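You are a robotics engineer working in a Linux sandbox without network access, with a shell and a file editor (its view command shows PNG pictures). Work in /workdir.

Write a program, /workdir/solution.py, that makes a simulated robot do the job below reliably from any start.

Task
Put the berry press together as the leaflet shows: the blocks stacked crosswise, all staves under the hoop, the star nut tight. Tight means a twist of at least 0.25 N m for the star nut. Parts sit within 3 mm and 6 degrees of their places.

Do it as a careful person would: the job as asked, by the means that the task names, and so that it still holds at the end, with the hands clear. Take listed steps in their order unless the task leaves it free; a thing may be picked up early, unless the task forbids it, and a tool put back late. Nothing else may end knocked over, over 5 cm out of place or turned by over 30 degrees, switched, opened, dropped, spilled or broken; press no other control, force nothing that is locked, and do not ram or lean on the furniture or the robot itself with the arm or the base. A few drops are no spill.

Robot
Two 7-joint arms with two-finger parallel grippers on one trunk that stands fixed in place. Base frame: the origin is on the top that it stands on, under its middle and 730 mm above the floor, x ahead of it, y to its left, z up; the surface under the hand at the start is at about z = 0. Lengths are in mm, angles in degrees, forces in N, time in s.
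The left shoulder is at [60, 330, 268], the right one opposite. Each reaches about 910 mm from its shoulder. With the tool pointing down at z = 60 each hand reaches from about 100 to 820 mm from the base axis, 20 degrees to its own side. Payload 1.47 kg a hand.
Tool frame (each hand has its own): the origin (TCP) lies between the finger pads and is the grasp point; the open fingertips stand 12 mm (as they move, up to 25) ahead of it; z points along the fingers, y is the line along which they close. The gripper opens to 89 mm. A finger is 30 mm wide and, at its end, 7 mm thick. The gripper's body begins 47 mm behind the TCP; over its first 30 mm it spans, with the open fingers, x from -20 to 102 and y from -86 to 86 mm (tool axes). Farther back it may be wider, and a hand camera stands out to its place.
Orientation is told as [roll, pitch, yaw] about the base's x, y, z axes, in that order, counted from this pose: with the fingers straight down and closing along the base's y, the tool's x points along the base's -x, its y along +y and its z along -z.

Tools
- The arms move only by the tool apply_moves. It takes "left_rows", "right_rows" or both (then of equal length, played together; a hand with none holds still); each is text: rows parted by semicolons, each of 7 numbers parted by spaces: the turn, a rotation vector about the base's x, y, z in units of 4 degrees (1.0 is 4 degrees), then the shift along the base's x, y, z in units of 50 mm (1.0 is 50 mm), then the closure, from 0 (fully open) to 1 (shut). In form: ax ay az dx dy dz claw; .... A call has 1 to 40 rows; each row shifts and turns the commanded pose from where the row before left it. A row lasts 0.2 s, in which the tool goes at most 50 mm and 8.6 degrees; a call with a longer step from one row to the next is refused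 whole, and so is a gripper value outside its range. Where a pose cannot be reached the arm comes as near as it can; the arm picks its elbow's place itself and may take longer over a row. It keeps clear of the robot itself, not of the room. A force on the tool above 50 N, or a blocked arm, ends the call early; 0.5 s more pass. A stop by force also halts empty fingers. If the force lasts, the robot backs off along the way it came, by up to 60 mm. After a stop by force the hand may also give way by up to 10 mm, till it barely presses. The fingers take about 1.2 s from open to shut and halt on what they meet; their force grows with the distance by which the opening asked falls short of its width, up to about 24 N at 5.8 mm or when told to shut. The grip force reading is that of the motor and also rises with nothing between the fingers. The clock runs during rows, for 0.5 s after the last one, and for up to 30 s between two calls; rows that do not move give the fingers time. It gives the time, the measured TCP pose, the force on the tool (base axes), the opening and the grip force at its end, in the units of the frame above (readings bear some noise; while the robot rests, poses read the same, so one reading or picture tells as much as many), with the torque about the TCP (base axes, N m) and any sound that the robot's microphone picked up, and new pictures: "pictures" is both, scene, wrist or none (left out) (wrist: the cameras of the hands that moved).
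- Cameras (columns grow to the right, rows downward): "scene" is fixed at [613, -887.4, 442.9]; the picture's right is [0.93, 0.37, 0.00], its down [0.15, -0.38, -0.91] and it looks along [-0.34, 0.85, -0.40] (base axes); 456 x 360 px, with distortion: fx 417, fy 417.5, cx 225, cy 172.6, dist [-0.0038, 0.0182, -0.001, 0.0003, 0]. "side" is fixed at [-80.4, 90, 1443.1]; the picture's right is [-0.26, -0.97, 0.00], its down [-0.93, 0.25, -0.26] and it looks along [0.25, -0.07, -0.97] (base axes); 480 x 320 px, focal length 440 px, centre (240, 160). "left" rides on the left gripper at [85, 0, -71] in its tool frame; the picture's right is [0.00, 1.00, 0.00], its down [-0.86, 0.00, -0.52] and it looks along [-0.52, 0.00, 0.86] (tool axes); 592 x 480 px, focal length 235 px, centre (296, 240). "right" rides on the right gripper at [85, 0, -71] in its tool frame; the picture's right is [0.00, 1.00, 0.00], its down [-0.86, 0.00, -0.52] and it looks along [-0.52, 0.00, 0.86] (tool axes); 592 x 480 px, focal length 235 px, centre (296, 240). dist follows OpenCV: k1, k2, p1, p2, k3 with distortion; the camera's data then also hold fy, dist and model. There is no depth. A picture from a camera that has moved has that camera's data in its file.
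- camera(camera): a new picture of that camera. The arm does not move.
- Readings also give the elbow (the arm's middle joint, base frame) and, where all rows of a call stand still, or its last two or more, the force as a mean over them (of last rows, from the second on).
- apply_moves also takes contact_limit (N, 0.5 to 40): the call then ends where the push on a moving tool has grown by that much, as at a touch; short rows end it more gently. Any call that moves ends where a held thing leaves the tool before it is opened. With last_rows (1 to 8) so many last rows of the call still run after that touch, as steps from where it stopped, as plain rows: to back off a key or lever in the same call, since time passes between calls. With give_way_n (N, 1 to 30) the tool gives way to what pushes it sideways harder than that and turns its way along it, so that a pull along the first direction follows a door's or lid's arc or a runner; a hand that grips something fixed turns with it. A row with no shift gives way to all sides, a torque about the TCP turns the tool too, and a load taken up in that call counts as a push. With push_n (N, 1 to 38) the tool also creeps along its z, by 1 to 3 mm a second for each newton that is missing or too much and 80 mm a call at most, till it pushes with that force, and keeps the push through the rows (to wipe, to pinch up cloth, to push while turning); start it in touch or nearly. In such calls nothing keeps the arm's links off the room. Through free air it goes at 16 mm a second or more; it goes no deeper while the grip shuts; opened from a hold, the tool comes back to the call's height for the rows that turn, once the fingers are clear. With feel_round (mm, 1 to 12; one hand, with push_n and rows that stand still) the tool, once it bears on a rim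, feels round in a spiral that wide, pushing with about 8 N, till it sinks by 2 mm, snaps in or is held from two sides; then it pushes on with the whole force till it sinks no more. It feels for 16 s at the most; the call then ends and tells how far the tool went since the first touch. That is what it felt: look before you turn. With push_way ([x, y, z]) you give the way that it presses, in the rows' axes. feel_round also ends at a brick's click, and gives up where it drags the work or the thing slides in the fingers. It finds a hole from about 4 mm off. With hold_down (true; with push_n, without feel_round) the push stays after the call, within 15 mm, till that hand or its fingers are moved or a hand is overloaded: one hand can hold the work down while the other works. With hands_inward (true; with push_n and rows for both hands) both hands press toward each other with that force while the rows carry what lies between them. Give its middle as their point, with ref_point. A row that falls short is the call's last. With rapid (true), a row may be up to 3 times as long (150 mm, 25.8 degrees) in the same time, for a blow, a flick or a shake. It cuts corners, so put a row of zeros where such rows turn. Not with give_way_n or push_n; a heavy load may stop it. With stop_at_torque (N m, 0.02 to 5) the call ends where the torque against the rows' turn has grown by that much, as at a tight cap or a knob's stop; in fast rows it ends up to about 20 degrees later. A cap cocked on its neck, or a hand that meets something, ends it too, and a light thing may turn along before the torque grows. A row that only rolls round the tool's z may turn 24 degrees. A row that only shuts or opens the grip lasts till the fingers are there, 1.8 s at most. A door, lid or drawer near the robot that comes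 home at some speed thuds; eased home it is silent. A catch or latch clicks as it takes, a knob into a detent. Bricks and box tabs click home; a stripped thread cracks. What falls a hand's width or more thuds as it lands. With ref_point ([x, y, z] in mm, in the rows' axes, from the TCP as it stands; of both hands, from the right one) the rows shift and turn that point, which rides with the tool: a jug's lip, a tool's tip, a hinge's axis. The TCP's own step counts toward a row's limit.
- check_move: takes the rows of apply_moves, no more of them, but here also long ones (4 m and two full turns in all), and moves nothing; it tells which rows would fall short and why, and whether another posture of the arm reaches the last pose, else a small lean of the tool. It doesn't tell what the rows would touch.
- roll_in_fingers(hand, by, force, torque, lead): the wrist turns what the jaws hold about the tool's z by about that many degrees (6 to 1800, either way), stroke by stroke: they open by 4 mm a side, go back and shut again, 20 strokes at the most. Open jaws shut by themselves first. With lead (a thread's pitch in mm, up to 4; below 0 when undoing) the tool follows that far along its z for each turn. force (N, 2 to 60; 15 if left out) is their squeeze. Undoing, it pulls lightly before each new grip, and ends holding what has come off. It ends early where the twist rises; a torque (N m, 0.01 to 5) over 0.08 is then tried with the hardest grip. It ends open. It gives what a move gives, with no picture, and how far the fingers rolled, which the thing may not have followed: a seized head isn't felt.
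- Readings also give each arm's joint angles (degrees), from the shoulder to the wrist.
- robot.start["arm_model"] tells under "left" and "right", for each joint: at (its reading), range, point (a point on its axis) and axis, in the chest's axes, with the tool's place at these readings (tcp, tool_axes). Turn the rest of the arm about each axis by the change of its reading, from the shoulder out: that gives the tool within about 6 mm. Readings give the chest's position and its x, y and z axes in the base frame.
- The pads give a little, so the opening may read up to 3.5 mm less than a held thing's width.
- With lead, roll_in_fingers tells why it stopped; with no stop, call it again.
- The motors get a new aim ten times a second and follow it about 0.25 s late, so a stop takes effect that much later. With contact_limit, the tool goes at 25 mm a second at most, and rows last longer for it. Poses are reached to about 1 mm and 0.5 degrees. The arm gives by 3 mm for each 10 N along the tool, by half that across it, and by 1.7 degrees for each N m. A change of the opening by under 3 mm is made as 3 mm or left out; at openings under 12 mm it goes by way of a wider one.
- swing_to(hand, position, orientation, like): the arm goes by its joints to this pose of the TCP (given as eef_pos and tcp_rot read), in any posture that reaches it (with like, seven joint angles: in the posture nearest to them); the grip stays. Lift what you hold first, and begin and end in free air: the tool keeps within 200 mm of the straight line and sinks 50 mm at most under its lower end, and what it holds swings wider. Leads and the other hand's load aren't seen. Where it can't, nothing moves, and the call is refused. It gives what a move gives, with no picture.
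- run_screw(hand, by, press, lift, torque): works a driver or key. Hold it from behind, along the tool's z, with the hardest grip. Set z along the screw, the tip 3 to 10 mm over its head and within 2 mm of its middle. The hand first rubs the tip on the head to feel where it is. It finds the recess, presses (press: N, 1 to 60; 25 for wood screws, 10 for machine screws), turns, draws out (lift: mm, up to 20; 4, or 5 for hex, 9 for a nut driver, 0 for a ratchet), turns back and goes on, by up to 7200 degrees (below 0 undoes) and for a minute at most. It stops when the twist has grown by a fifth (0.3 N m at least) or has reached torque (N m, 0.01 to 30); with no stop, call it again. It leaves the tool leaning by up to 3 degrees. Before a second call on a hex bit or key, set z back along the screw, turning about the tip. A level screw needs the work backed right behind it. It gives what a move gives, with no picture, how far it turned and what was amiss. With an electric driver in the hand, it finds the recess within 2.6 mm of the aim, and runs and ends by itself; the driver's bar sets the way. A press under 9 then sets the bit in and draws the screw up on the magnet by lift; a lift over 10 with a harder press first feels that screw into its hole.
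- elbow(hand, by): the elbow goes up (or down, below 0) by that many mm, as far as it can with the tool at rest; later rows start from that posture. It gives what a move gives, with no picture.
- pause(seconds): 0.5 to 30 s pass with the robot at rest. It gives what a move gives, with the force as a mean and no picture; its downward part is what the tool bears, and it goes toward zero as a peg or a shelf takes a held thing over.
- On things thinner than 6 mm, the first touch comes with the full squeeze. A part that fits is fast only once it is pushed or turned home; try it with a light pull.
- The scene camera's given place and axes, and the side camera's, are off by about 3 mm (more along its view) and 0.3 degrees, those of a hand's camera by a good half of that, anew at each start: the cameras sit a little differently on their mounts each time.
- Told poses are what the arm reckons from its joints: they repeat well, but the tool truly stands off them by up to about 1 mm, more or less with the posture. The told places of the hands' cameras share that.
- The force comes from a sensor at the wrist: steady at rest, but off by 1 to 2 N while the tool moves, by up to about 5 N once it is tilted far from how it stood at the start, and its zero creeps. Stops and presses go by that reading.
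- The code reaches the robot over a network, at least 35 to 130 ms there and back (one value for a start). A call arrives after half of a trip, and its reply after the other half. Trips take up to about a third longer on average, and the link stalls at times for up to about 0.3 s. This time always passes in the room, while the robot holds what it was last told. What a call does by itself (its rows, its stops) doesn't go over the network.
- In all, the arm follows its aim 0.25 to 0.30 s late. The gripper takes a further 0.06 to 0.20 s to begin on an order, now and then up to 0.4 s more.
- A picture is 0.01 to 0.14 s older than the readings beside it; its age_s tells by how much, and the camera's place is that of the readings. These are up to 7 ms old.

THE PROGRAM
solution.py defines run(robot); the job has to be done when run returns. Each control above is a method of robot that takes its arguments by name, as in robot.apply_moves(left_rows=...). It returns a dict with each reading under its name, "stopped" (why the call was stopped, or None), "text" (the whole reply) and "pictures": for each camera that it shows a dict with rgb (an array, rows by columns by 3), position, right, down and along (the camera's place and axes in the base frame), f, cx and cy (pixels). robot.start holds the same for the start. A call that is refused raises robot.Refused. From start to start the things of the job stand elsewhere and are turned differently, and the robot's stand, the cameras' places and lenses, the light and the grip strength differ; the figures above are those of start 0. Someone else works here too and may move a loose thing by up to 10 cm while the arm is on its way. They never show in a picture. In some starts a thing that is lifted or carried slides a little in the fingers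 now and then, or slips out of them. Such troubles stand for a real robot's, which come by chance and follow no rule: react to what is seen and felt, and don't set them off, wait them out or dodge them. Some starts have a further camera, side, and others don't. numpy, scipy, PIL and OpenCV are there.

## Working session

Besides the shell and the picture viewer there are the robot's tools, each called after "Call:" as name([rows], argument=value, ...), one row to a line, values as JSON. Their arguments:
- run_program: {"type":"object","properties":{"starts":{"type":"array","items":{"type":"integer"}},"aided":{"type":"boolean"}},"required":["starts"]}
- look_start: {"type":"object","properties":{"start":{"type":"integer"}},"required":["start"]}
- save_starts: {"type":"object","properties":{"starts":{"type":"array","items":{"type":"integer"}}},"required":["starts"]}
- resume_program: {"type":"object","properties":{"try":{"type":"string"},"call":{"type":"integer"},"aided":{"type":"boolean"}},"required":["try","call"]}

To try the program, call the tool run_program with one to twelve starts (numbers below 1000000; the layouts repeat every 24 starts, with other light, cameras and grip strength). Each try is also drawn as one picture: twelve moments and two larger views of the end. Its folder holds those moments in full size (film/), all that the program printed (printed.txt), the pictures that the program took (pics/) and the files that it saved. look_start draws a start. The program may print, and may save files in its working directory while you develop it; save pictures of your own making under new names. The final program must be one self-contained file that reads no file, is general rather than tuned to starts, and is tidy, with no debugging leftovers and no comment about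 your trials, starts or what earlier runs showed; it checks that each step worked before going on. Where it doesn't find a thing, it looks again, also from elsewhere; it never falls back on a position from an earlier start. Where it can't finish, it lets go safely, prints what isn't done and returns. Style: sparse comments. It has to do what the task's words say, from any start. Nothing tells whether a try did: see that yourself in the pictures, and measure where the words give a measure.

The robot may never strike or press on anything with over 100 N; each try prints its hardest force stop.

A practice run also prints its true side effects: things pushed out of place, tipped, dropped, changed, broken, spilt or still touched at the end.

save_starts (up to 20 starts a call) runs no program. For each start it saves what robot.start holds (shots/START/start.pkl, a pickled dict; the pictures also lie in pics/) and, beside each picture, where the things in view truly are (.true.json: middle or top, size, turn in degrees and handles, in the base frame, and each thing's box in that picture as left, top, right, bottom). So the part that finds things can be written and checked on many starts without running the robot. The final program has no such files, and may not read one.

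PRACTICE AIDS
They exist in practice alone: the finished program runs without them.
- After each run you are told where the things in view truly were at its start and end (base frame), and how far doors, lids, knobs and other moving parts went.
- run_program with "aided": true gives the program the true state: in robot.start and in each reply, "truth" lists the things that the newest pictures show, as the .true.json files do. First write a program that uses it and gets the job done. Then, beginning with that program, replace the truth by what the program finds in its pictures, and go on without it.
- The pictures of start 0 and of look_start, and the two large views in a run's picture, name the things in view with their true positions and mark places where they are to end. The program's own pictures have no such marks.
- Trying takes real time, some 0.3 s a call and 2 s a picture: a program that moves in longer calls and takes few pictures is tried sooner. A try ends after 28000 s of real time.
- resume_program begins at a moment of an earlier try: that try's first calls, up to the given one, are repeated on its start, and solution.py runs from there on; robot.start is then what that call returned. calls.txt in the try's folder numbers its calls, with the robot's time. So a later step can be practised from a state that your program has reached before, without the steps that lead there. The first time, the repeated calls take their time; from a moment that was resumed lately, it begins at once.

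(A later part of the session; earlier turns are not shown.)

```bash
cd /workdir; cat src/g_scene.py src/h_pilot.py src/i_watch.py
```

```text
# ---------------------------------------------------------------- the scene

class Stage:
    """One step of the leaflet, with seats in the press's frame.

    A part is lined up at hover over its seat and let go no higher than drop. A guided one has to enter something.
    """

    def __init__(self, name, shape, seats, hover, drop=2.5, guided=True):
        self.name, self.shape, self.seats = name, shape, seats
        self.hover, self.drop, self.guided = hover, drop, guided


class Goal(Pose):
    """Where a part is let go over its seat."""

    def __init__(self, pose, stage, seat):
        super().__init__(pose.t + stage.drop * EZ, pose.R)
        self.stage, self.seat = stage, seat


BLOCK_OFFSET = 21.0
STAGES = [Stage('strainer', STRAINER, [flat(0, 0, SLOT_FLOOR)], 104, 4),
          Stage('half plates', PLATE, [flat(0, 0, 31.6, yaw) for yaw in (-90, 90)], 23, 9),
          Stage('lower blocks', BLOCK, [flat(0, y, 60.6) for y in both_ways(BLOCK_OFFSET)], 10, guided=False),
          Stage('upper blocks', BLOCK, [flat(x, 0, 86.6, 90) for x in both_ways(BLOCK_OFFSET)], 10, guided=False),
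          Stage('thrust disc', DISC, [flat(0, 0, 99.6)], 32, 5),
          Stage('staves', STAVE, [Pose(polar(SLOT_RADIUS, a, SLOT_FLOOR + 50), turn(EZ, a + 90)) for a in range(0, 360, 36)], 21, 5),
          Stage('hoop', HOOP, [flat(0, 0, SLOT_FLOOR + 85)], 22, 5),
          Stage('star nut', NUT, [flat(0, 0, 109.6)], 22, 14.5)]
GOOD_FIT, ALLOWED_FIT = (2.2, 4.5), (3.5, 6.5)
PARTS = (HOOP, STRAINER, DISC, PLATE, BLOCK, STAVE, NUT)


class Scene:
    def __init__(self):
        self.things = [Thing(STAND, Pose())]

    def all(self, shape):
        return [thing for thing in self.things if thing.shape is shape]

    def missing(self, shape):
        return shape.count - len(self.all(shape))

    @property
    def press(self):
        return self.all(PRESS)[0]

    @property
    def mat(self):
        return self.all(UNDERLAY)[0]

    @property
    def parts(self):
        return [thing for thing in self.things if thing.shape in PARTS]

    def ground(self, points, inset=0.0):
        return MAT * (np.abs(self.mat.pose.local(points)[..., :2]) < MAT_HALF - inset).all(-1)

    def open_seats(self, stage):
        return [seat for seat in stage.seats if not any(thing.seat is seat for thing in self.things)]

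    def undone(self):
        return [stage for stage in STAGES if self.open_seats(stage)]

    def goals(self, stage):
        return [Goal(self.press.pose @ seat @ spin, stage, seat) for seat in self.open_seats(stage) for spin in SPINS[stage.shape]]

    def intruders(self, but=None):
        """The parts that lie in the press, but not in a seat; the topmost first."""
        inside = [thing for thing in self.parts
                  if not thing.seat and thing is not but and norm(self.press.pose.local(thing.skin)[:, :2]).min() < 82]
        return sorted(inside, key=lambda thing: -thing.middle[2])

    def exposed(self):
        """The parts in the press that lie open to view and can have been knocked out of place."""
        k = STAGES.index(self.undone()[0])
        seats = STAGES[k].seats + (STAGES[k - 1].seats if STAGES[k - 1].shape in (BLOCK, STAVE) else [])
        return [thing for thing in self.parts if thing.seat in seats] + self.intruders()

    def assign_seats(self, press):
        """Counts an exposed part as seated if it lies in a seat, and the steps before are done."""
        former = {thing: thing.seat for thing in self.exposed()}
        for thing in former:
            thing.seat = None
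        for stage in self.undone():
            for seat, thing in itertools.product(self.open_seats(stage), former):
                limits = ALLOWED_FIT if former[thing] is seat else GOOD_FIT
                if thing.shape is stage.shape and np.less(misfit(thing, press @ seat), limits).all():
                    thing.seat = seat
            if self.open_seats(stage):
                return

    def shift_press(self, pose):
        pose = flat(*pose.t[:2], MAT, heading(pose.R[:, 0]))
        change, self.press.pose = pose @ self.press.pose.inv(), pose
        for thing in self.things:
            if thing.seat:
                thing.pose = change @ thing.pose
# ---------------------------------------------------------------- getting about

class Pilot:
    """Takes one arm at a time through free air, while the other waits out of the way."""

    DETOURS = vec((0, 0, 0), (0, 0, 50), (0, 0, 110), (-70, 0, 50), (70, 0, 50), (-70, 0, 130), (0, 0, 180))

    def __init__(self, planner):
        self.planner = planner

    @staticmethod
    def rise(arm):
        top = raised(arm.aim, arm.carried)
        if top.t[2] > arm.aim.t[2] + 8:
            arm.go(top)

    def park(self, arm):
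        self.rise(arm)
        if not self.swing(arm, arm.home, arm.home_joints):
            raise Trouble(f'no clear way back for the {arm.name} arm')

    def make_way(self, arm):
        for other in self.planner.arms:
            if other is not arm:
                self.park(other)
        self.rise(arm)

    def fly(self, arm, pose, joints):
        self.make_way(arm)
        if not self.swing(arm, pose, joints, 1):
            self.park(arm)
            if not self.swing(arm, pose, joints, 2):
                raise Trouble(f'no clear way for the {arm.name} arm')

    def visit(self, arm, pose):
        """Takes the empty hand to a pose in whatever posture; false if that is out of reach."""
        self.make_way(arm)
        points = self.planner.space(arm).points
        path = [arm.aim.toward(pose, share) for share in np.linspace(0.1, 0.9, 9)]
        if all(hand_gap(points, step, FULL_OPENING) > 20 for step in path) and arm.reaches(pose):
            if not arm.move(pose, pace=40):
                raise Trouble(f'the {arm.name} hand was stopped on its way')
            if max(arm.pose.gap(pose)) < 2:
                return True
        (joints,), (reached,) = arm.chain.solve([pose])
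        return reached and self.swing(arm, pose, joints, 2)

    @staticmethod
    def clearance(space, start, end, slack=0.0):
        """The room to spare when the joints turn evenly from one posture to the other; less is asked near the ends."""
        arm = space.arm
        joints = np.linspace(start, end, 4 + int(np.abs(end - start).max() / 4))
        t, R, _, _ = arm.chain.forward(joints)
        skin = np.r_[hand_corners(arm.opening).reshape(-1, 3), arm.carried[::15]] @ R.transpose(0, 2, 1) + t[:, None]
        room = space.tall.query(skin, distance_upper_bound=80)[0].min(1)
        for k in np.flatnonzero(room < 80):
            room[k] = min(room[k], hand_gap(space.tall.data, Pose(t[k], R[k]), arm.opening))
        gaps = np.array([np.minimum(room, 30), space.link_gap(joints), skin[..., 2].min(1)])
        travel = norm(skin[:, None] - skin[[0, -1]]).max(2)
        near_ends = (gaps[:, None, [0, -1]] - 4 + travel / 12).min(2)
        return (gaps - np.minimum(near_ends, vec(28, 20, CRUISE - 15)[:, None] - slack)).min()

    def swing(self, arm, pose, joints, depth=3):
        """Goes there by the joints, with detours where needed; false if no way is found."""
        space = self.planner.space(arm, [arm.load])
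        if max(arm.pose.gap(pose)) < 2 or self.clearance(space, arm.joints, joints, 0 if depth else 15) >= 0 and arm.swing(pose, joints):
            return True
        middle = (arm.joints + joints) / 2
        poses = [arm.chain.pose(middle).shifted(by) for by in self.DETOURS]
        vias = [(min(self.clearance(space, arm.joints, via), self.clearance(space, via, joints), 0), via_pose, via)
                for via_pose, via, reached in zip(poses, *arm.chain.solve(poses, middle)) if reached]
        if not depth or not vias:
            return False
        return self.swing(arm, *max(vias, key=lambda via: via[0])[1:], depth - 1) and self.swing(arm, pose, joints, depth - 1)
# ---------------------------------------------------------------- keeping watch

def station(x, y, pitch, yaw=0.0):
    R = hand_down(yaw, pitch)
    return Pose(vec(x, y, 330) - R @ CAMERA, R)


def stations(rows, ys, yaw):
    """A round of places to look from, there and back along the rows, on either side."""
    return [station(x, side * y, pitch, side * yaw) for side in (1, -1)
            for k, (x, pitch) in enumerate(rows) for y in ys[::(-1) ** k]]


ROUNDS = [stations(((240, 35), (400, 12), (520, 25)), (410, 270, 130), 0),
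          stations(((200, 40), (330, 30), (480, 15)), (480, 340, 200, 50), -30),
          stations(((280, 50), (420, -10)), (450, 300, 150, 20), 35)]
CALIBRATING_SIGHTS = (330, 0, 20), (230, 5, 30), (240, 35, -50), (230, 20, -110), (230, 10, 110), (320, 20, -60)
CHECKING_SIGHTS = (235, 25, -10), (235, 25, -90), (235, 25, -170), (235, -25, -90), (225, 0, -90)
TABLE = vec(-90, -600), vec(800, 600)
PRESS_FLOORS = 32, 43, 55, 81, 105

SLID = vec(4, 4, 0.15, 0.01, 0.01, 4)
NUDGED = vec(2, 2, 0.4, 0.6, 0.6, 2)
STANDING = vec(3, 3, 0.6, 0.2, 0.2, 0.6)
LOOSE = vec(3, 3, 3, 4, 4, 4)
HELD = vec(0.6, 0.4, 0.5, 0.15, 0.2, 0.7)
SUNK = vec(0.6, 0.4, 2, 0.15, 0.3, 0.7)
TURNED = vec(1.2, 0.4, 2, 0.15, 2, 0.7)


def there(thing, doubt=1.0):
    return thing.score > doubt * (0.21 if thing.shape is NUT else 0.32)


class Watch:
    """Finds the things and keeps the scene up to date."""

    def __init__(self, arms, scene, pilot):
        self.arms, self.scene, self.pilot = arms, scene, pilot
        self.reported = set()

    def others(self, thing):
        return [other for other in self.scene.things if other is not thing]

    def tour(self, poses, arm=None):
        """Views from these poses, or from higher up where there is no room."""
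        views = []
        for pose in poses:
            looker = arm or self.arms[int(pose.t[1] < 0)]
            points = self.pilot.planner.space(looker).points
            lifted = (pose.shifted(lift * EZ) for lift in (0, 30, 60, 90))
            pose = next((pose for pose in lifted if hand_gap(points, pose, FULL_OPENING) > 20), None)
            if pose and self.pilot.visit(looker, raised(pose)):
                if looker.opening < FULL_OPENING - 5:
                    looker.grip(FULL_OPENING)
                if pose.t[2] < looker.aim.t[2] - 3:
                    looker.move(pose, contact_limit=8)
                views.append(looker.look())
        return views

    def round_press(self, arm, sights, height):
        """Views of the press, each from a distance, a slant and a bearing."""
        poses = []
        for distance, slant, bearing in sights:
            R = hand_down(bearing * arm.side, 23 - slant)
            eye = self.scene.press.pose(height * EZ) - distance * turn(EZ, bearing * arm.side) @ turn(EY, -slant) @ -EZ
            poses.append(Pose(eye - R @ CAMERA, R))
        return self.tour(poses, arm)

    def press_views(self, arm=None):
        arm = arm or self.arms[int(self.scene.press.pose.t[1] < 0)]
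        return self.round_press(arm, CHECKING_SIGHTS, 85)

    def survey(self):
        """Finds the press, calibrates the cameras on it, and finds the tall leaflet before going near it."""
        scene, views = self.scene, []
        outer = [pose for pose in ROUNDS[0] if pose(CAMERA)[0] > 450]
        for poses in ROUNDS:
            views += self.tour([pose for pose in poses if pose(CAMERA)[0] < 450])
            scene.things += self.find_press(Search(views, TABLE))
            if not scene.missing(PRESS):
                break
        else:
            raise Trouble('the press was not found')
        close = [view for arm in self.arms[::-1] for view in self.round_press(arm, CALIBRATING_SIGHTS, RING_TOP)]
        calibrate([scene.press], views + close, [], [LEVEL])
        self.search(Search(views, TABLE), [BOARD])
        for poses in [outer] + ROUNDS[1:]:
            views += self.tour(poses)
            self.search(Search(views, TABLE), [UNDERLAY])
            if not scene.missing(UNDERLAY):
                break
        else:
            raise Trouble('the mat was not found')
        for board in scene.all(BOARD):
            fit(board, views, spans=(12, 10, 8, 6, 4, 3, 2, 2))
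        balance(views, scene.mat)
        found = self.search(self.over_table(views))
        things = [thing for thing in scene.things if thing.shape is not STAND]
        scene.shift_press(scene.press.pose)
        scene.mat.pose.t[2] = 0
        calibrate(things, views + close, scene.things, [SLIDING if t.shape in (PRESS, UNDERLAY) else ANY for t in things])
        for thing in found:
            self.settle(thing, views)
        if not self.complete():
            self.find_missing(rounds=ROUNDS[1:], views=views)

    def find_press(self, search):
        """The press, turned so that its spout matches too."""
        found = search.find(PRESS, 1, self.scene.all(STAND))
        rivals = [Thing(PRESS, press.pose @ spin) for press in found for spin in spins(36)]
        for rival in rivals:
            fit(rival, search.views, (), LEVEL, (4, 3, 2))
        return sorted(rivals, key=lambda rival: rival.score)[-1:]

    def complete(self):
        return not any(self.scene.missing(shape) for shape in (RACK, BOARD, *PARTS))

    def over_table(self, views):
        middle = self.scene.mat.pose.t[:2]
        return Search(views, (middle - (400, 480), middle + (345, 480)))

    def over_press(self, views):
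        middle = self.scene.press.pose.t[:2]
        return Search(views, (middle - 125, middle + 125), PRESS_FLOORS)

    def search(self, search, shapes=(RACK, BOARD, *PARTS), hints=()):
        """Adds the missing things that the search turns up."""
        scene, count = self.scene, len(self.scene.things)
        for shape in shapes:
            if scene.missing(shape) and len(search.views) > 2:
                scene.things += search.find(shape, scene.missing(shape), scene.things, hints)
        return scene.things[count:]

    def settle(self, thing, views):
        """Refines the pose, and lays the thing level if it looks so."""
        others = self.others(thing)
        fit(thing, views, others, LOOSE, (3, 2, 2))
        if thing.shape is BLOCK:
            polish(thing, views, others)
        sunk = (self.scene.ground(thing.skin, 4) - thing.skin[:, 2]).max()
        if sunk > 0.5:
            thing.pose = thing.pose.shifted(EZ * (sunk - 0.5))
            fit(thing, views, others, SLID, (3, 2, 2))
        righting = lying(thing.pose.R) @ thing.pose.R.T
        thing.level = False
        if norm(rotvec(righting)) < 6:
            rival = Thing(thing.shape, thing.pose.turned(righting, thing.middle))
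            drop = rival.skin[:, 2].min() - self.scene.ground(rival.skin).max()
            rival.pose = rival.pose.shifted(-EZ * drop * (abs(drop) < 4))
            fit(rival, views, others, SLID, (3, 2, 2))
            if rival.score > thing.score - (0.1 if thing.shape is NUT else 0.025):
                thing.pose, thing.score, thing.level = rival.pose, rival.score, True

    def gone(self, things, views, doubt=1.0):
        """Those of the things that these views should show, and don't."""
        gone = []
        for thing in things:
            near = [view for view in views if norm(view.pose.t - thing.middle) < 400]
            if near and not thing.seat and thing.shape not in (STAND, UNDERLAY, BOARD):
                probe = Thing(thing.shape, thing.pose)
                match = fit(probe, near, self.others(thing), NUDGED, (3, 2, 2))
                if match.coverage > 0.3 and not there(probe, doubt):
                    gone.append(thing)
        return gone

    def confirm(self, arm, view):
        """Makes sure that nothing under the hand has been moved."""
        if arm.load:
            view.mask(arm.load.skin)
        near = [thing for thing in self.scene.parts if thing is not arm.load and (thing, thing.moves) not in self.reported
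                and norm((thing.middle - arm.pose.t)[:2]) < 200]
        gone = self.gone(near, [view], 0.7)
        if gone:
            self.reported.update((thing, thing.moves) for thing in gone)
            raise Lost(gone)

    def refine(self, thing, views):
        before = thing.pose
        match = fit(thing, views, self.scene.things, SLID if thing.level else NUDGED, (6, 5, 4, 3, 2, 2))
        if not there(thing):
            thing.pose = before
            if match.coverage > 0.15:
                raise Lost([thing])

    def review(self, thing, views):
        """Refines the pose, also if the thing has tilted; false if it is not there."""
        others, rival = self.others(thing), Thing(thing.shape, thing.pose)
        fit(thing, views, others, SLID if thing.level else NUDGED, (5, 4, 3, 2, 2))
        fit(rival, views, others, ANY, (8, 8, 6, 4, 3, 2, 2))
        if rival.score > max(thing.score + 0.12, 0.45) and max(misfit(rival, thing.pose)) > 3.5:
            thing.pose, thing.score, thing.level = rival.pose, rival.score, False
        return there(thing, 0.8)

    def refine_press(self, views):
        """The pose of the press as these views show it."""
        press = self.scene.press
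        probe = Thing(PRESS, press.pose)
        fit(probe, views, self.others(press), STANDING, (5, 4, 3, 2, 2))
        if not there(probe):
            raise Lost([press])
        self.scene.shift_press(probe.pose)
        return probe.pose

    def follow_load(self, arm, view):
        """Finds how the load sits in the fingers, also after it has slid or turned between the pads."""
        thing, tool = arm.load, view.tool
        others, start, closing = self.others(thing), thing.pose, tool.R[:, 1]
        pads = tool(EZ * (reach(arm.opening) - 10))

        def held(pose, spread, spans):
            match = fit(Thing(thing.shape, pose), [view], others, spread, spans, tool.R)
            return match.thing, match.score_across(closing) + match.thing.score if len(match.index) >= 10 else np.nan

        best, firm = held(start, HELD, (6, 5, 4, 3, 2, 2))
        if firm < 0.9:
            downs, worth = (-EZ, -tool.R @ arm.taken.hand.R[2]), 0
            tilts = range(-36, 37, 4) if norm(np.cross(thing.middle - pads, EZ)) > 8 else range(-6, 7, 3)
            for down, depth, tilt in itertools.product(downs[:1 + (angle(*downs) > 8)], range(0, 21, 3), tilts):
                pose = start.turned(turn(closing, tilt), pads).shifted(depth * down)
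                rival, score = held(pose, TURNED if tilt else SUNK, (5, 3, 2))
                value = score - 0.15 * (bool(tilt) + abs(tilt) / tilts.stop)
                if score > max(0.95, 1.75 * firm) and value > worth:
                    best, worth = rival, value
        thing.pose, thing.score = best.pose, best.score
        arm.hold = tool.inv() @ thing.pose

    def audit(self, views):
        """Checks the parts that lie open in the press, and looks there for missing ones."""
        scene = self.scene
        press = self.refine_press(views)
        for thing in scene.exposed():
            if len(Match(thing, views, scene.things).index) > 60 and not self.review(thing, views):
                scene.things.remove(thing)
        for thing in self.search(self.over_press(views), PARTS):
            self.settle(thing, views)
        scene.assign_seats(press)

    def find_missing(self, places=(), rounds=ROUNDS, views=()):
        """Looks for what has moved or is missing: near these places first, then all over, then from elsewhere.

        Things at these places, and in later rounds all poor matches, have to prove themselves anew.
        """
        scene, tours, views, doubted = self.scene, list(rounds), list(views), []
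        if len(places):
            near = [pose for pose in tours[0] if norm(np.array(places)[:, :2] - pose(CAMERA)[:2]).min() < 250]
            tours[:1] = near, [pose for pose in tours[0] if pose not in near]
        for k, poses in enumerate(tours):
            views += self.tour(poses)
            gone = self.gone(scene.things, views)
            for press in self.find_press(Search(views, TABLE)) if scene.press in gone else ():
                scene.shift_press(press.pose)
            doubted += [thing for thing in scene.parts if not thing.seat and thing not in scene.intruders()
                        and (thing.score < 0.6 if k else any(norm(place - thing.middle) < 60 for place in places))]
            scene.things = [thing for thing in scene.things if thing not in gone + doubted or thing.shape is PRESS]
            for thing in self.search(self.over_table(views), hints=doubted):
                self.settle(thing, views)
                thing.moves = max((old.moves for old in doubted if norm(old.middle - thing.middle) < 40), default=0)
            by_press = any(norm((place - scene.press.pose.t)[:2]) < 170 for place in places)
            if not k and (by_press or not self.complete()):
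                self.audit(self.press_views())
            if self.complete():
                return
```

```bash
cd /workdir; cat src/f_plan.py
```

```text
# ---------------------------------------------------------------- grasps

class Grasp:
    """The hand's pose in a thing's frame. A final grasp may also set the thing into the press."""

    def __init__(self, pose, width, cost=0.0, final=True):
        self.pose, self.width, self.cost, self.final = pose, width, cost, final


def pinches(anchor, closing, tilts, depth, width, cost=0.0, final=True, down=-EZ):
    """Grasps with the fingertips so deep past the anchor, leaning by each tilt."""
    for tilt in tilts:
        approach = turn(closing, tilt) @ down
        R = np.c_[np.cross(closing, approach), closing, approach]
        yield Grasp(hand_at(vec(*anchor) + depth * approach, R, width), width, cost, final)


def both_ways(*values):
    return sorted({sign * value for value in values for sign in (1, -1)})


def stave_grasps():
    yield from pinches((0, 0, 39), EY, [0], 11, 12)
    yield from pinches((0, 0, 39), EY, both_ways(12, 24), 11, 12, 2)
    for z, cost in ((28, 2), (12, 3), (40, 5)):
        yield from pinches((0, 0, z), EY, both_ways(30, 45, 60, 90), 4, 12, cost, False)
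        yield from pinches((0, 0, z), EX, both_ways(0, 15, 30, 45), 4, 31, cost, False)
        for tilt in both_ways(30, 45, 60, 90):
            above = (13.5 * np.cos(np.radians(tilt)) - 3.5) * np.sign(tilt)
            yield from pinches((0, -above, z), EX, [tilt], 0, 31, cost + 1, False)


def block_grasps():
    for depth, cost in ((3, 0), (-2, 1.5)):
        yield from pinches((0, 0, 0), EX, both_ways(0, 15, 30, 45, 60), depth, 74, cost)
        for x in both_ways(0, 12, 24):
            yield from pinches((x, 0, 0), EY, both_ways(0, 15, 30, 45), depth, 22, cost + (x / 9) ** 2, abs(x) < 20)
    for x, side in itertools.product(both_ways(0, 20), (1, -1)):
        yield from pinches((x, 0, 0), EZ, both_ways(0, 20, 40), -1, 26, 2, False, side * EY)


def plate_grasps():
    for side, closing in itertools.product((1, -1), (EY, -EY)):
        yield from pinches((28 * side, 25, 10), closing, [0], 0, 48.3)
        yield from pinches((28 * side, 25, 11), closing, [12 * side * closing[1]], 0, 48.3, 9)
        yield from pinches((0, 25.5, 10), closing, [20 * side], 0, 50, 1, False)


def plate_shoves():
    """A finger's corner set into the notch, or shut fingers set by the rim, each with the way that it pushes."""
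    for closing, anchor in itertools.product((EY, -EY), ((0, 33.5, 29.6), (0, 37, 31.6))):
        for grasp in pinches(anchor, closing, (45, -45), 15, 54, anchor[1] / 2):
            yield grasp, 35 * EY
    for a, side, (tilt, radius) in itertools.product((25, 90, 155), (1, -1), ((0, 71), (30, 77), (45, 85))):
        for grasp in pinches(polar(radius, a, 10), polar(side, a - 90), [side * tilt], 0, 0):
            yield grasp, polar(-45, a)


def nut_grasps():
    yield from pinches((0, 0, 32), EY, [0], 0, 44)
    for closing, width in ((EY, 44), (EX, 49.5)):
        yield from pinches((0, 0, 38), closing, both_ways(20, 30, 45, 60, 90), 9, width, 2, False)


def spins(step):
    return [Pose(R=turn(EZ, yaw)) for yaw in range(0, 360, step)]


def flips(height):
    return [Pose(), Pose(height * EZ, turn(EY, 180))]


GRASPS = {STRAINER: [*pinches((-2.6, 0, 12), EY, [30], 0, 21), *pinches((2.6, 0, 12), EY, [-30], 0, 21, 3)],
          DISC: [*pinches((0, 0, 2.5), EY, [0], 0, 58), *pinches((-6, 0, 7), EY, [20], 0, 58, 3), *pinches((6, 0, 7), EY, [-20], 0, 58, 3)],
          HOOP: [*pinches((0, 66, 2), EY, [0], 0, 23), *pinches((0, 66, 2), -EY, [0], 0, 23)],
          PLATE: [*plate_grasps()], BLOCK: [*block_grasps()], STAVE: [*stave_grasps()], NUT: [*nut_grasps()]}
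SHOVES = {PLATE: [*plate_shoves()]}
ROUND = (STRAINER, DISC, HOOP, NUT)
SPINS = {STRAINER: spins(15), PLATE: spins(360), BLOCK: spins(180), DISC: spins(15), STAVE: spins(180), HOOP: spins(12), NUT: spins(60)}
FLIPS = {PLATE: flips(16), BLOCK: flips(0), DISC: flips(10), STAVE: flips(0)}


def twins(thing):
    """All the poses in which the thing looks as it does."""
    return [thing.pose @ flip @ spin for flip in FLIPS.get(thing.shape, [Pose()]) for spin in SPINS[thing.shape]]


def misfit(thing, seat):
    """How far the thing is from a seat, in mm and in degrees."""
    pose = min(twins(thing), key=lambda twin: twin.gap(seat)[1])
    distance = norm(pose(thing.shape.middle) - seat(thing.shape.middle))
    return distance, angle(pose.R[:, 2], seat.R[:, 2]) if thing.shape in ROUND else pose.gap(seat)[1]


# ---------------------------------------------------------------- planning

NEAR, CRUISE = 50.0, 168.0
STEEPEST, STEEPEST_IN_PRESS = 63.0, 35.0


def backed_off(hand, by=NEAR):
    """The hand drawn back as steeply as the thing between its fingers allows."""
    return hand.shifted(by * unit(EZ - hand.R[:, 1] * hand.R[2, 1]))


def raised(hand, carried=np.empty((0, 3))):
    """The hand lifted until it, and the points that it carries, pass over everything on the mat."""
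    lowest = hand(np.r_[hand_corners(20).reshape(-1, 3), carried])[:, 2].min()
    return hand.shifted(EZ * max(0, CRUISE - lowest))


def hand_gap(points, hand, opening, offsets=np.zeros((1, 3))):
    """The least distance between the points and the hand, when that is shifted by each of the offsets."""
    middles, halves = hand_boxes(opening)
    points = points[norm(points[:, :2] - hand(vec(20, 0, -70))[:2]) < 170]
    local = hand.local(points - offsets[:, None]).reshape(-1, 3)
    low, high = (middles - halves).min(0) - 30, (middles + halves).max(0) + 30
    local = local[((local > low) & (local < high)).all(1)].astype(np.float32)
    gaps = [30.0]
    for middle, half in zip(middles.astype(np.float32), halves.astype(np.float32)):
        near = local[np.abs(local[:, 2] - middle[2]) < half[2] + min(gaps)]
        gaps.append(box_distance(near - middle, half).min(initial=30))
    return min(gaps)


def steepest(pose):
    return STEEPEST_IN_PRESS if isinstance(pose, Goal) else STEEPEST


def crowding(gap, margin):
    return 25 * max(0, 1 - gap / (6 + 2 * margin)) ** 2


class Way:
    """A way down to a hand pose that has been checked for room."""

    def __init__(self, pose, grasp, cost):
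        self.pose, self.grasp, self.cost = pose, grasp, cost
        self.hand = pose @ grasp.pose
        self.opening = self.gap = self.top = self.joints = None


class Move:
    def __init__(self, arm, thing, pick, put):
        self.arm, self.thing, self.pick, self.put = arm, thing, pick, put
        self.cost = pick.cost + pick.grasp.cost + put.cost


class Shove:
    def __init__(self, arm, thing, pick, by):
        self.arm, self.thing, self.pick, self.by = arm, thing, pick, by


class Space:
    """What one arm has to keep clear of."""

    def __init__(self, arm, points, scene):
        self.arm, self.points, self.scene = arm, points, scene

    def tall(self):
        return cKDTree(self.points[self.points[:, 2] > 100])

    def ground_gap(self, hand, width):
        tip = reach(width)
        ends = [(x, y * (width / 2 + 3), tip - z) for x, z in ((-15, 4), (-12, 0), (0, 0), (12, 0), (15, 4)) for y in (-1, 1)]
        points = hand(np.r_[ends, hand_corners(width)[2:].reshape(-1, 3)])
        return (points[:, 2] - self.scene.ground(points)).min()

    def gap(self, hand, width, opening):
        """The room round the open hand on its way down, and round the fingers as they close."""
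        near = backed_off(hand)
        rise = np.arange(0, raised(near).t[2] - near.t[2] + 25, 25)
        offsets = np.r_[np.linspace(0, near.t - hand.t, 4, endpoint=False), near.t - hand.t + np.outer(rise, EZ)]
        return min(hand_gap(self.points, hand, opening, offsets), hand_gap(self.points, hand, width))

    def link_gap(self, joints):
        return self.tall.query(links(self.arm.chain.forward(joints)[2])[:, -8:])[0].min(1) - LINK_RADIUS

    def ways(self, poses, grasp, shape):
        """Those ways to these poses of a thing in which the hand points down enough."""
        ways = []
        for pose in poses:
            R = pose.R @ grasp.pose.R
            tilt = angle(R[:, 2], -EZ)
            if tilt < steepest(pose) and abs(R[2, 1]) < 0.45:
                way = Way(pose, grasp, tilt / 15 + (tilt / 50) ** 4 + 3 * max(0, -R[2, 0]) + 10 * abs(R[2, 1]))
                if self.ground_gap(way.hand, grasp.width) > 1.2 and not any(max(way.hand.gap(bad)) < 20 for bad in self.arm.shunned):
                    way.top = raised(backed_off(way.hand), grasp.pose.local(shape.skin))
                    ways.append(way)
        return ways

    def within_reach(self, ways):
        if not ways:
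            return []
        high, high_ok = self.arm.chain.solve([way.top for way in ways])
        low, low_ok = self.arm.chain.solve([way.hand for way in ways], high)
        gaps = self.link_gap(low)
        for way, joints, strain, gap in zip(ways, high, np.maximum(strains(high), strains(low)), gaps):
            way.joints = joints
            way.cost += strain + crowding(gap, 6)
        ok = high_ok & low_ok & (gaps > 0) & (np.abs(high - low).max(1) < 70) & (low[:, 3] < 171)
        return sorted(itertools.compress(ways, ok), key=lambda way: way.cost)

    def clear(self, way, widenings, margin):
        """Chooses how far to open the fingers and adds the cost of that; false if there is no room."""
        best = np.inf
        for extra, cost in widenings:
            if cost < best:
                opening = min(FULL_OPENING, way.grasp.width + extra)
                gap = self.gap(way.hand, way.grasp.width, opening)
                if gap >= margin and cost + crowding(gap, margin) < best:
                    best, way.opening, way.gap = cost + crowding(gap, margin), opening, gap
        way.cost += best
        return np.isfinite(best)


def strains(joints):
    """A cost for postures near a joint's end, at full stretch or with the wrist straight."""
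    q = np.abs(joints)
    excess = np.c_[(q[:, 6] - 120) / 25, (q[:, 4] - 100) / 30, (q[:, 3] - 158) / 5, (60 - q[:, 3]) / 12, (30 - joints[:, 5]) / 10]
    return np.sum(np.maximum(excess, 0) ** 2, 1) + q[:, 6] / 180 + q[:, 0] / 90


PICK_WIDENINGS = ((22, 0), (15, 1), (9, 5))
PUT_WIDENINGS = ((12, 0), (7, 1))


def best_put(space, shape, grasp, goals, margin):
    best = None
    for way in space.within_reach(space.ways(goals, grasp, shape)):
        if best and way.cost > best.cost - 1:
            break
        if space.clear(way, PUT_WIDENINGS, margin) and (not best or way.cost < best.cost):
            best = way
    return best


def best_move(space, thing, goals, grasps, margin, put_margin, limit):
    """The cheapest way for this arm to take the thing to one of the goals, if there is one under the limit."""
    poses, best, puts = twins(thing), None, {}
    grasps = [g for g in grasps if any((goal.R @ g.pose.R)[2, 2] < -np.cos(np.radians(steepest(goal))) for goal in goals)]
    picks = [way for grasp in grasps for way in space.ways(poses, grasp, thing.shape)]
    for pick in sorted(space.within_reach(picks), key=lambda way: way.cost + way.grasp.cost):
        grasp = pick.grasp
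        if pick.cost + grasp.cost + min((put.cost for put in puts.values() if put), default=0) > limit:
            break
        if puts.get(grasp, True) and space.clear(pick, PICK_WIDENINGS, margin) and pick.cost + grasp.cost < limit:
            if grasp not in puts:
                puts[grasp] = best_put(space, thing.shape, grasp, goals, put_margin)
            if puts[grasp] and pick.cost + grasp.cost + puts[grasp].cost < limit:
                best = Move(space.arm, thing, pick, puts[grasp])
                limit = best.cost - 0.5
    return best


def lying(R):
    """The nearest turn in which one of the thing's axes is upright."""
    k = np.abs(R[2]).argmax()
    axis = R[:, k] * np.sign(R[2, k])
    return turn(np.cross(axis, EZ), angle(axis, EZ)) @ R


def upright(thing):
    return max(twin.R[2, 2] for twin in twins(thing)) > 0.9


def resting(shape, spot, R):
    """The poses in which a shape that is turned by R, and then about the vertical, rests on a spot."""
    lift = spot - R @ shape.middle
    lift[2] = spot[2] - (shape.skin @ R[2]).min()
    return [Pose(lift, R).turned(turn(EZ, yaw), spot) for yaw in range(0, 360, 30)]


class Planner:
    """Chooses the next thing to carry, and how."""

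    def __init__(self, arms, scene):
        self.arms, self.scene = arms, scene

    def space(self, arm, without=()):
        other, = (a for a in self.arms if a is not arm)
        skins = [thing.skin for thing in self.scene.things if thing not in without]
        return Space(arm, np.concatenate(skins + [other.home_skin]), self.scene)

    def spots(self, thing):
        """Free places on the mat, the roomiest and nearest first."""
        grid = self.scene.mat.pose(vec(*itertools.product(range(-120, 131, 10), range(-380, 381, 10), [MAT])))
        others = [t for t in self.scene.things if t is not thing and t.shape is not UNDERLAY]
        taken = np.concatenate([t.skin for t in others] + [[t.middle for t in others]])
        room = cKDTree(taken[:, :2]).query(grid[:, :2])[0] - np.abs(thing.shape.skin[:, :2]).max()
        liking = np.minimum(room, 65) - norm(grid - thing.middle) / 40
        liking[room < 10] = -np.inf
        spots = []
        while len(spots) < 6 and np.isfinite(liking.max()):
            spots.append(grid[liking.argmax()])
            liking[norm(grid - spots[-1]) < 100] = -np.inf
        return spots

    def covering(self, thing, without=()):
        """The loose things that lie over this one."""
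        points = thing.pose(thing.shape.core)
        return [other for other in self.scene.parts if other is not thing and other not in without
                and hidden(points + 300 * EZ, points, [other]).any()]

    def cheapest(self, things, goals, grasps, margins, without=()):
        best = None
        for thing in things:
            if self.covering(thing, without):
                continue
            for arm in sorted(self.arms, key=lambda arm: -arm.side * thing.middle[1]):
                space = self.space(arm, [thing, *without])
                best = best_move(space, thing, goals, grasps, *margins, best.cost - 0.5 if best else np.inf) or best
            if best and best.cost < 7:
                break
        return best

    def to_seat(self, things, goals, margin, without=()):
        grasps = [grasp for grasp in GRASPS[things[0].shape] if grasp.final]
        return self.cheapest(things, goals, grasps, (margin, 0.3), without)

    def aside(self, thing, margin, turns, goals=(), without=()):
        """A move to a free place; with goals, to one from which the thing can go on toward them."""
        for R in turns:
            for spot in self.spots(thing):
                poses = resting(thing.shape, spot, R)
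                for _ in range(3):
                    move = self.cheapest([thing], poses, GRASPS[thing.shape], (margin, 3), without)
                    if not move:
                        break
                    if not goals or self.goes_on(thing, move.put.pose, goals, without):
                        return move
                    poses = [pose for pose in poses if pose.gap(move.put.pose)[1] > 40]
        return None

    def goes_on(self, thing, pose, goals, without):
        real, thing.pose = thing.pose, pose
        move = self.to_seat([thing], goals, 3, without) if upright(thing) else self.aside(thing, 3, [np.eye(3)], (), without)
        thing.pose = real
        return move and move.cost < 25

    @staticmethod
    def turns(thing):
        """The ways to put the thing down: upright, as it lies, or halfway round if it is upside down."""
        R = lying(thing.pose.R)
        if upright(thing):
            return [np.eye(3)]
        return [np.eye(3), turn(EY, 90) if R[2, 2] < -0.9 else R]

    def next_move(self, things, goals, margin):
        """A move to a seat, or else one that makes it possible."""
        move = self.to_seat(things, goals, margin)
        if move and move.cost < 16:
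            return move
        for thing in sorted(things, key=lambda thing: -thing.skin[:, 2].max()):
            if not upright(thing) and thing.moves < 6:
                turning = self.aside(thing, margin, [np.eye(3)], goals)
                if turning and (not move or turning.cost < move.cost):
                    return turning
        for thing in things:
            move = move or thing.moves < 6 and (self.make_room(thing, goals, margin) or self.shove(thing, margin))
        return move

    def shove(self, thing, margin):
        """A push along the ground that frees a thing which cannot be taken where it lies."""
        shoves = []
        for arm, (grasp, by) in itertools.product(self.arms, SHOVES.get(thing.shape, ()) if upright(thing) else ()):
            space = self.space(arm, [thing])
            for way in space.within_reach(space.ways(twins(thing), grasp, thing.shape)):
                step = way.pose.R @ by * (1, 1, 0)
                way.opening, way.gap = grasp.width, space.gap(way.hand, grasp.width, grasp.width)
                free = cKDTree(space.points[space.points[:, 2] > MAT + 1]).query(thing.skin + step)[0].min()
                if min(way.gap, free - 3, space.gap(way.hand.shifted(step), grasp.width, grasp.width)) >= margin:
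                    way.cost += grasp.cost + crowding(way.gap, margin)
                    shoves.append(Shove(arm, thing, way, step))
        return min(shoves, key=lambda shove: shove.pick.cost, default=None)

    def make_room(self, thing, goals, margin, depth=2):
        """A move that puts the thing aside, or one of those that stand in the way of that."""
        move = self.aside(thing, margin, self.turns(thing), goals)
        if move or not depth:
            return move
        neighbours = sorted((t for t in self.scene.parts if t is not thing and not t.seat and t.moves < 4),
                            key=lambda t: norm(t.middle - thing.middle))[:5]
        for without in [[t] for t in neighbours] + [neighbours + self.covering(thing)]:
            wanted = goals and self.to_seat([thing], goals, margin, without)
            wanted = wanted or self.aside(thing, margin, self.turns(thing), (), without)
            for blocker in self.blockers(wanted, margin) if wanted else ():
                move = self.make_room(blocker, (), margin, depth - 1)
                if move:
                    return move
        return None

    def blockers(self, move, margin):
        ways = (move.pick, move.put)
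        return self.covering(move.thing) + [
            thing for thing in self.scene.parts if thing is not move.thing and not thing.seat
            and any(Space(move.arm, thing.skin, self.scene).gap(w.hand, w.grasp.width, w.opening) < margin + 3 for w in ways)]

    def clear_press(self, intruders, stage, margin):
        """A move that takes a stray part in the press to its seat, or out."""
        for thing in intruders:
            move = len(intruders) == 1 and thing.shape is stage.shape and self.to_seat([thing], self.scene.goals(stage), margin)
            move = move or self.aside(thing, margin, self.turns(thing))
            if move:
                return move
        return None

    def put_down(self, arm, goals):
        """A way to put the load down as it now sits in the fingers: at one of the goals, or aside, or back where it lay."""
        thing, space, taken = arm.load, self.space(arm, [arm.load]), arm.taken
        grasp, hanging = Grasp(arm.hold.inv(), arm.width + 1), taken.hand @ arm.hold
        places = [resting(thing.shape, spot + lift * EZ, R) for R, lift in ((np.eye(3), 0), (lying(hanging.R), 0), (hanging.R, 6))
                  for spot in self.spots(thing)]
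        for poses in [goals] + places:
            way = best_put(space, thing.shape, grasp, poses, 0.3)
            if way:
                return way
        way = Way(hanging, grasp, 0)
        way.opening, way.top, way.joints = taken.opening, taken.top, taken.joints
        return way
```

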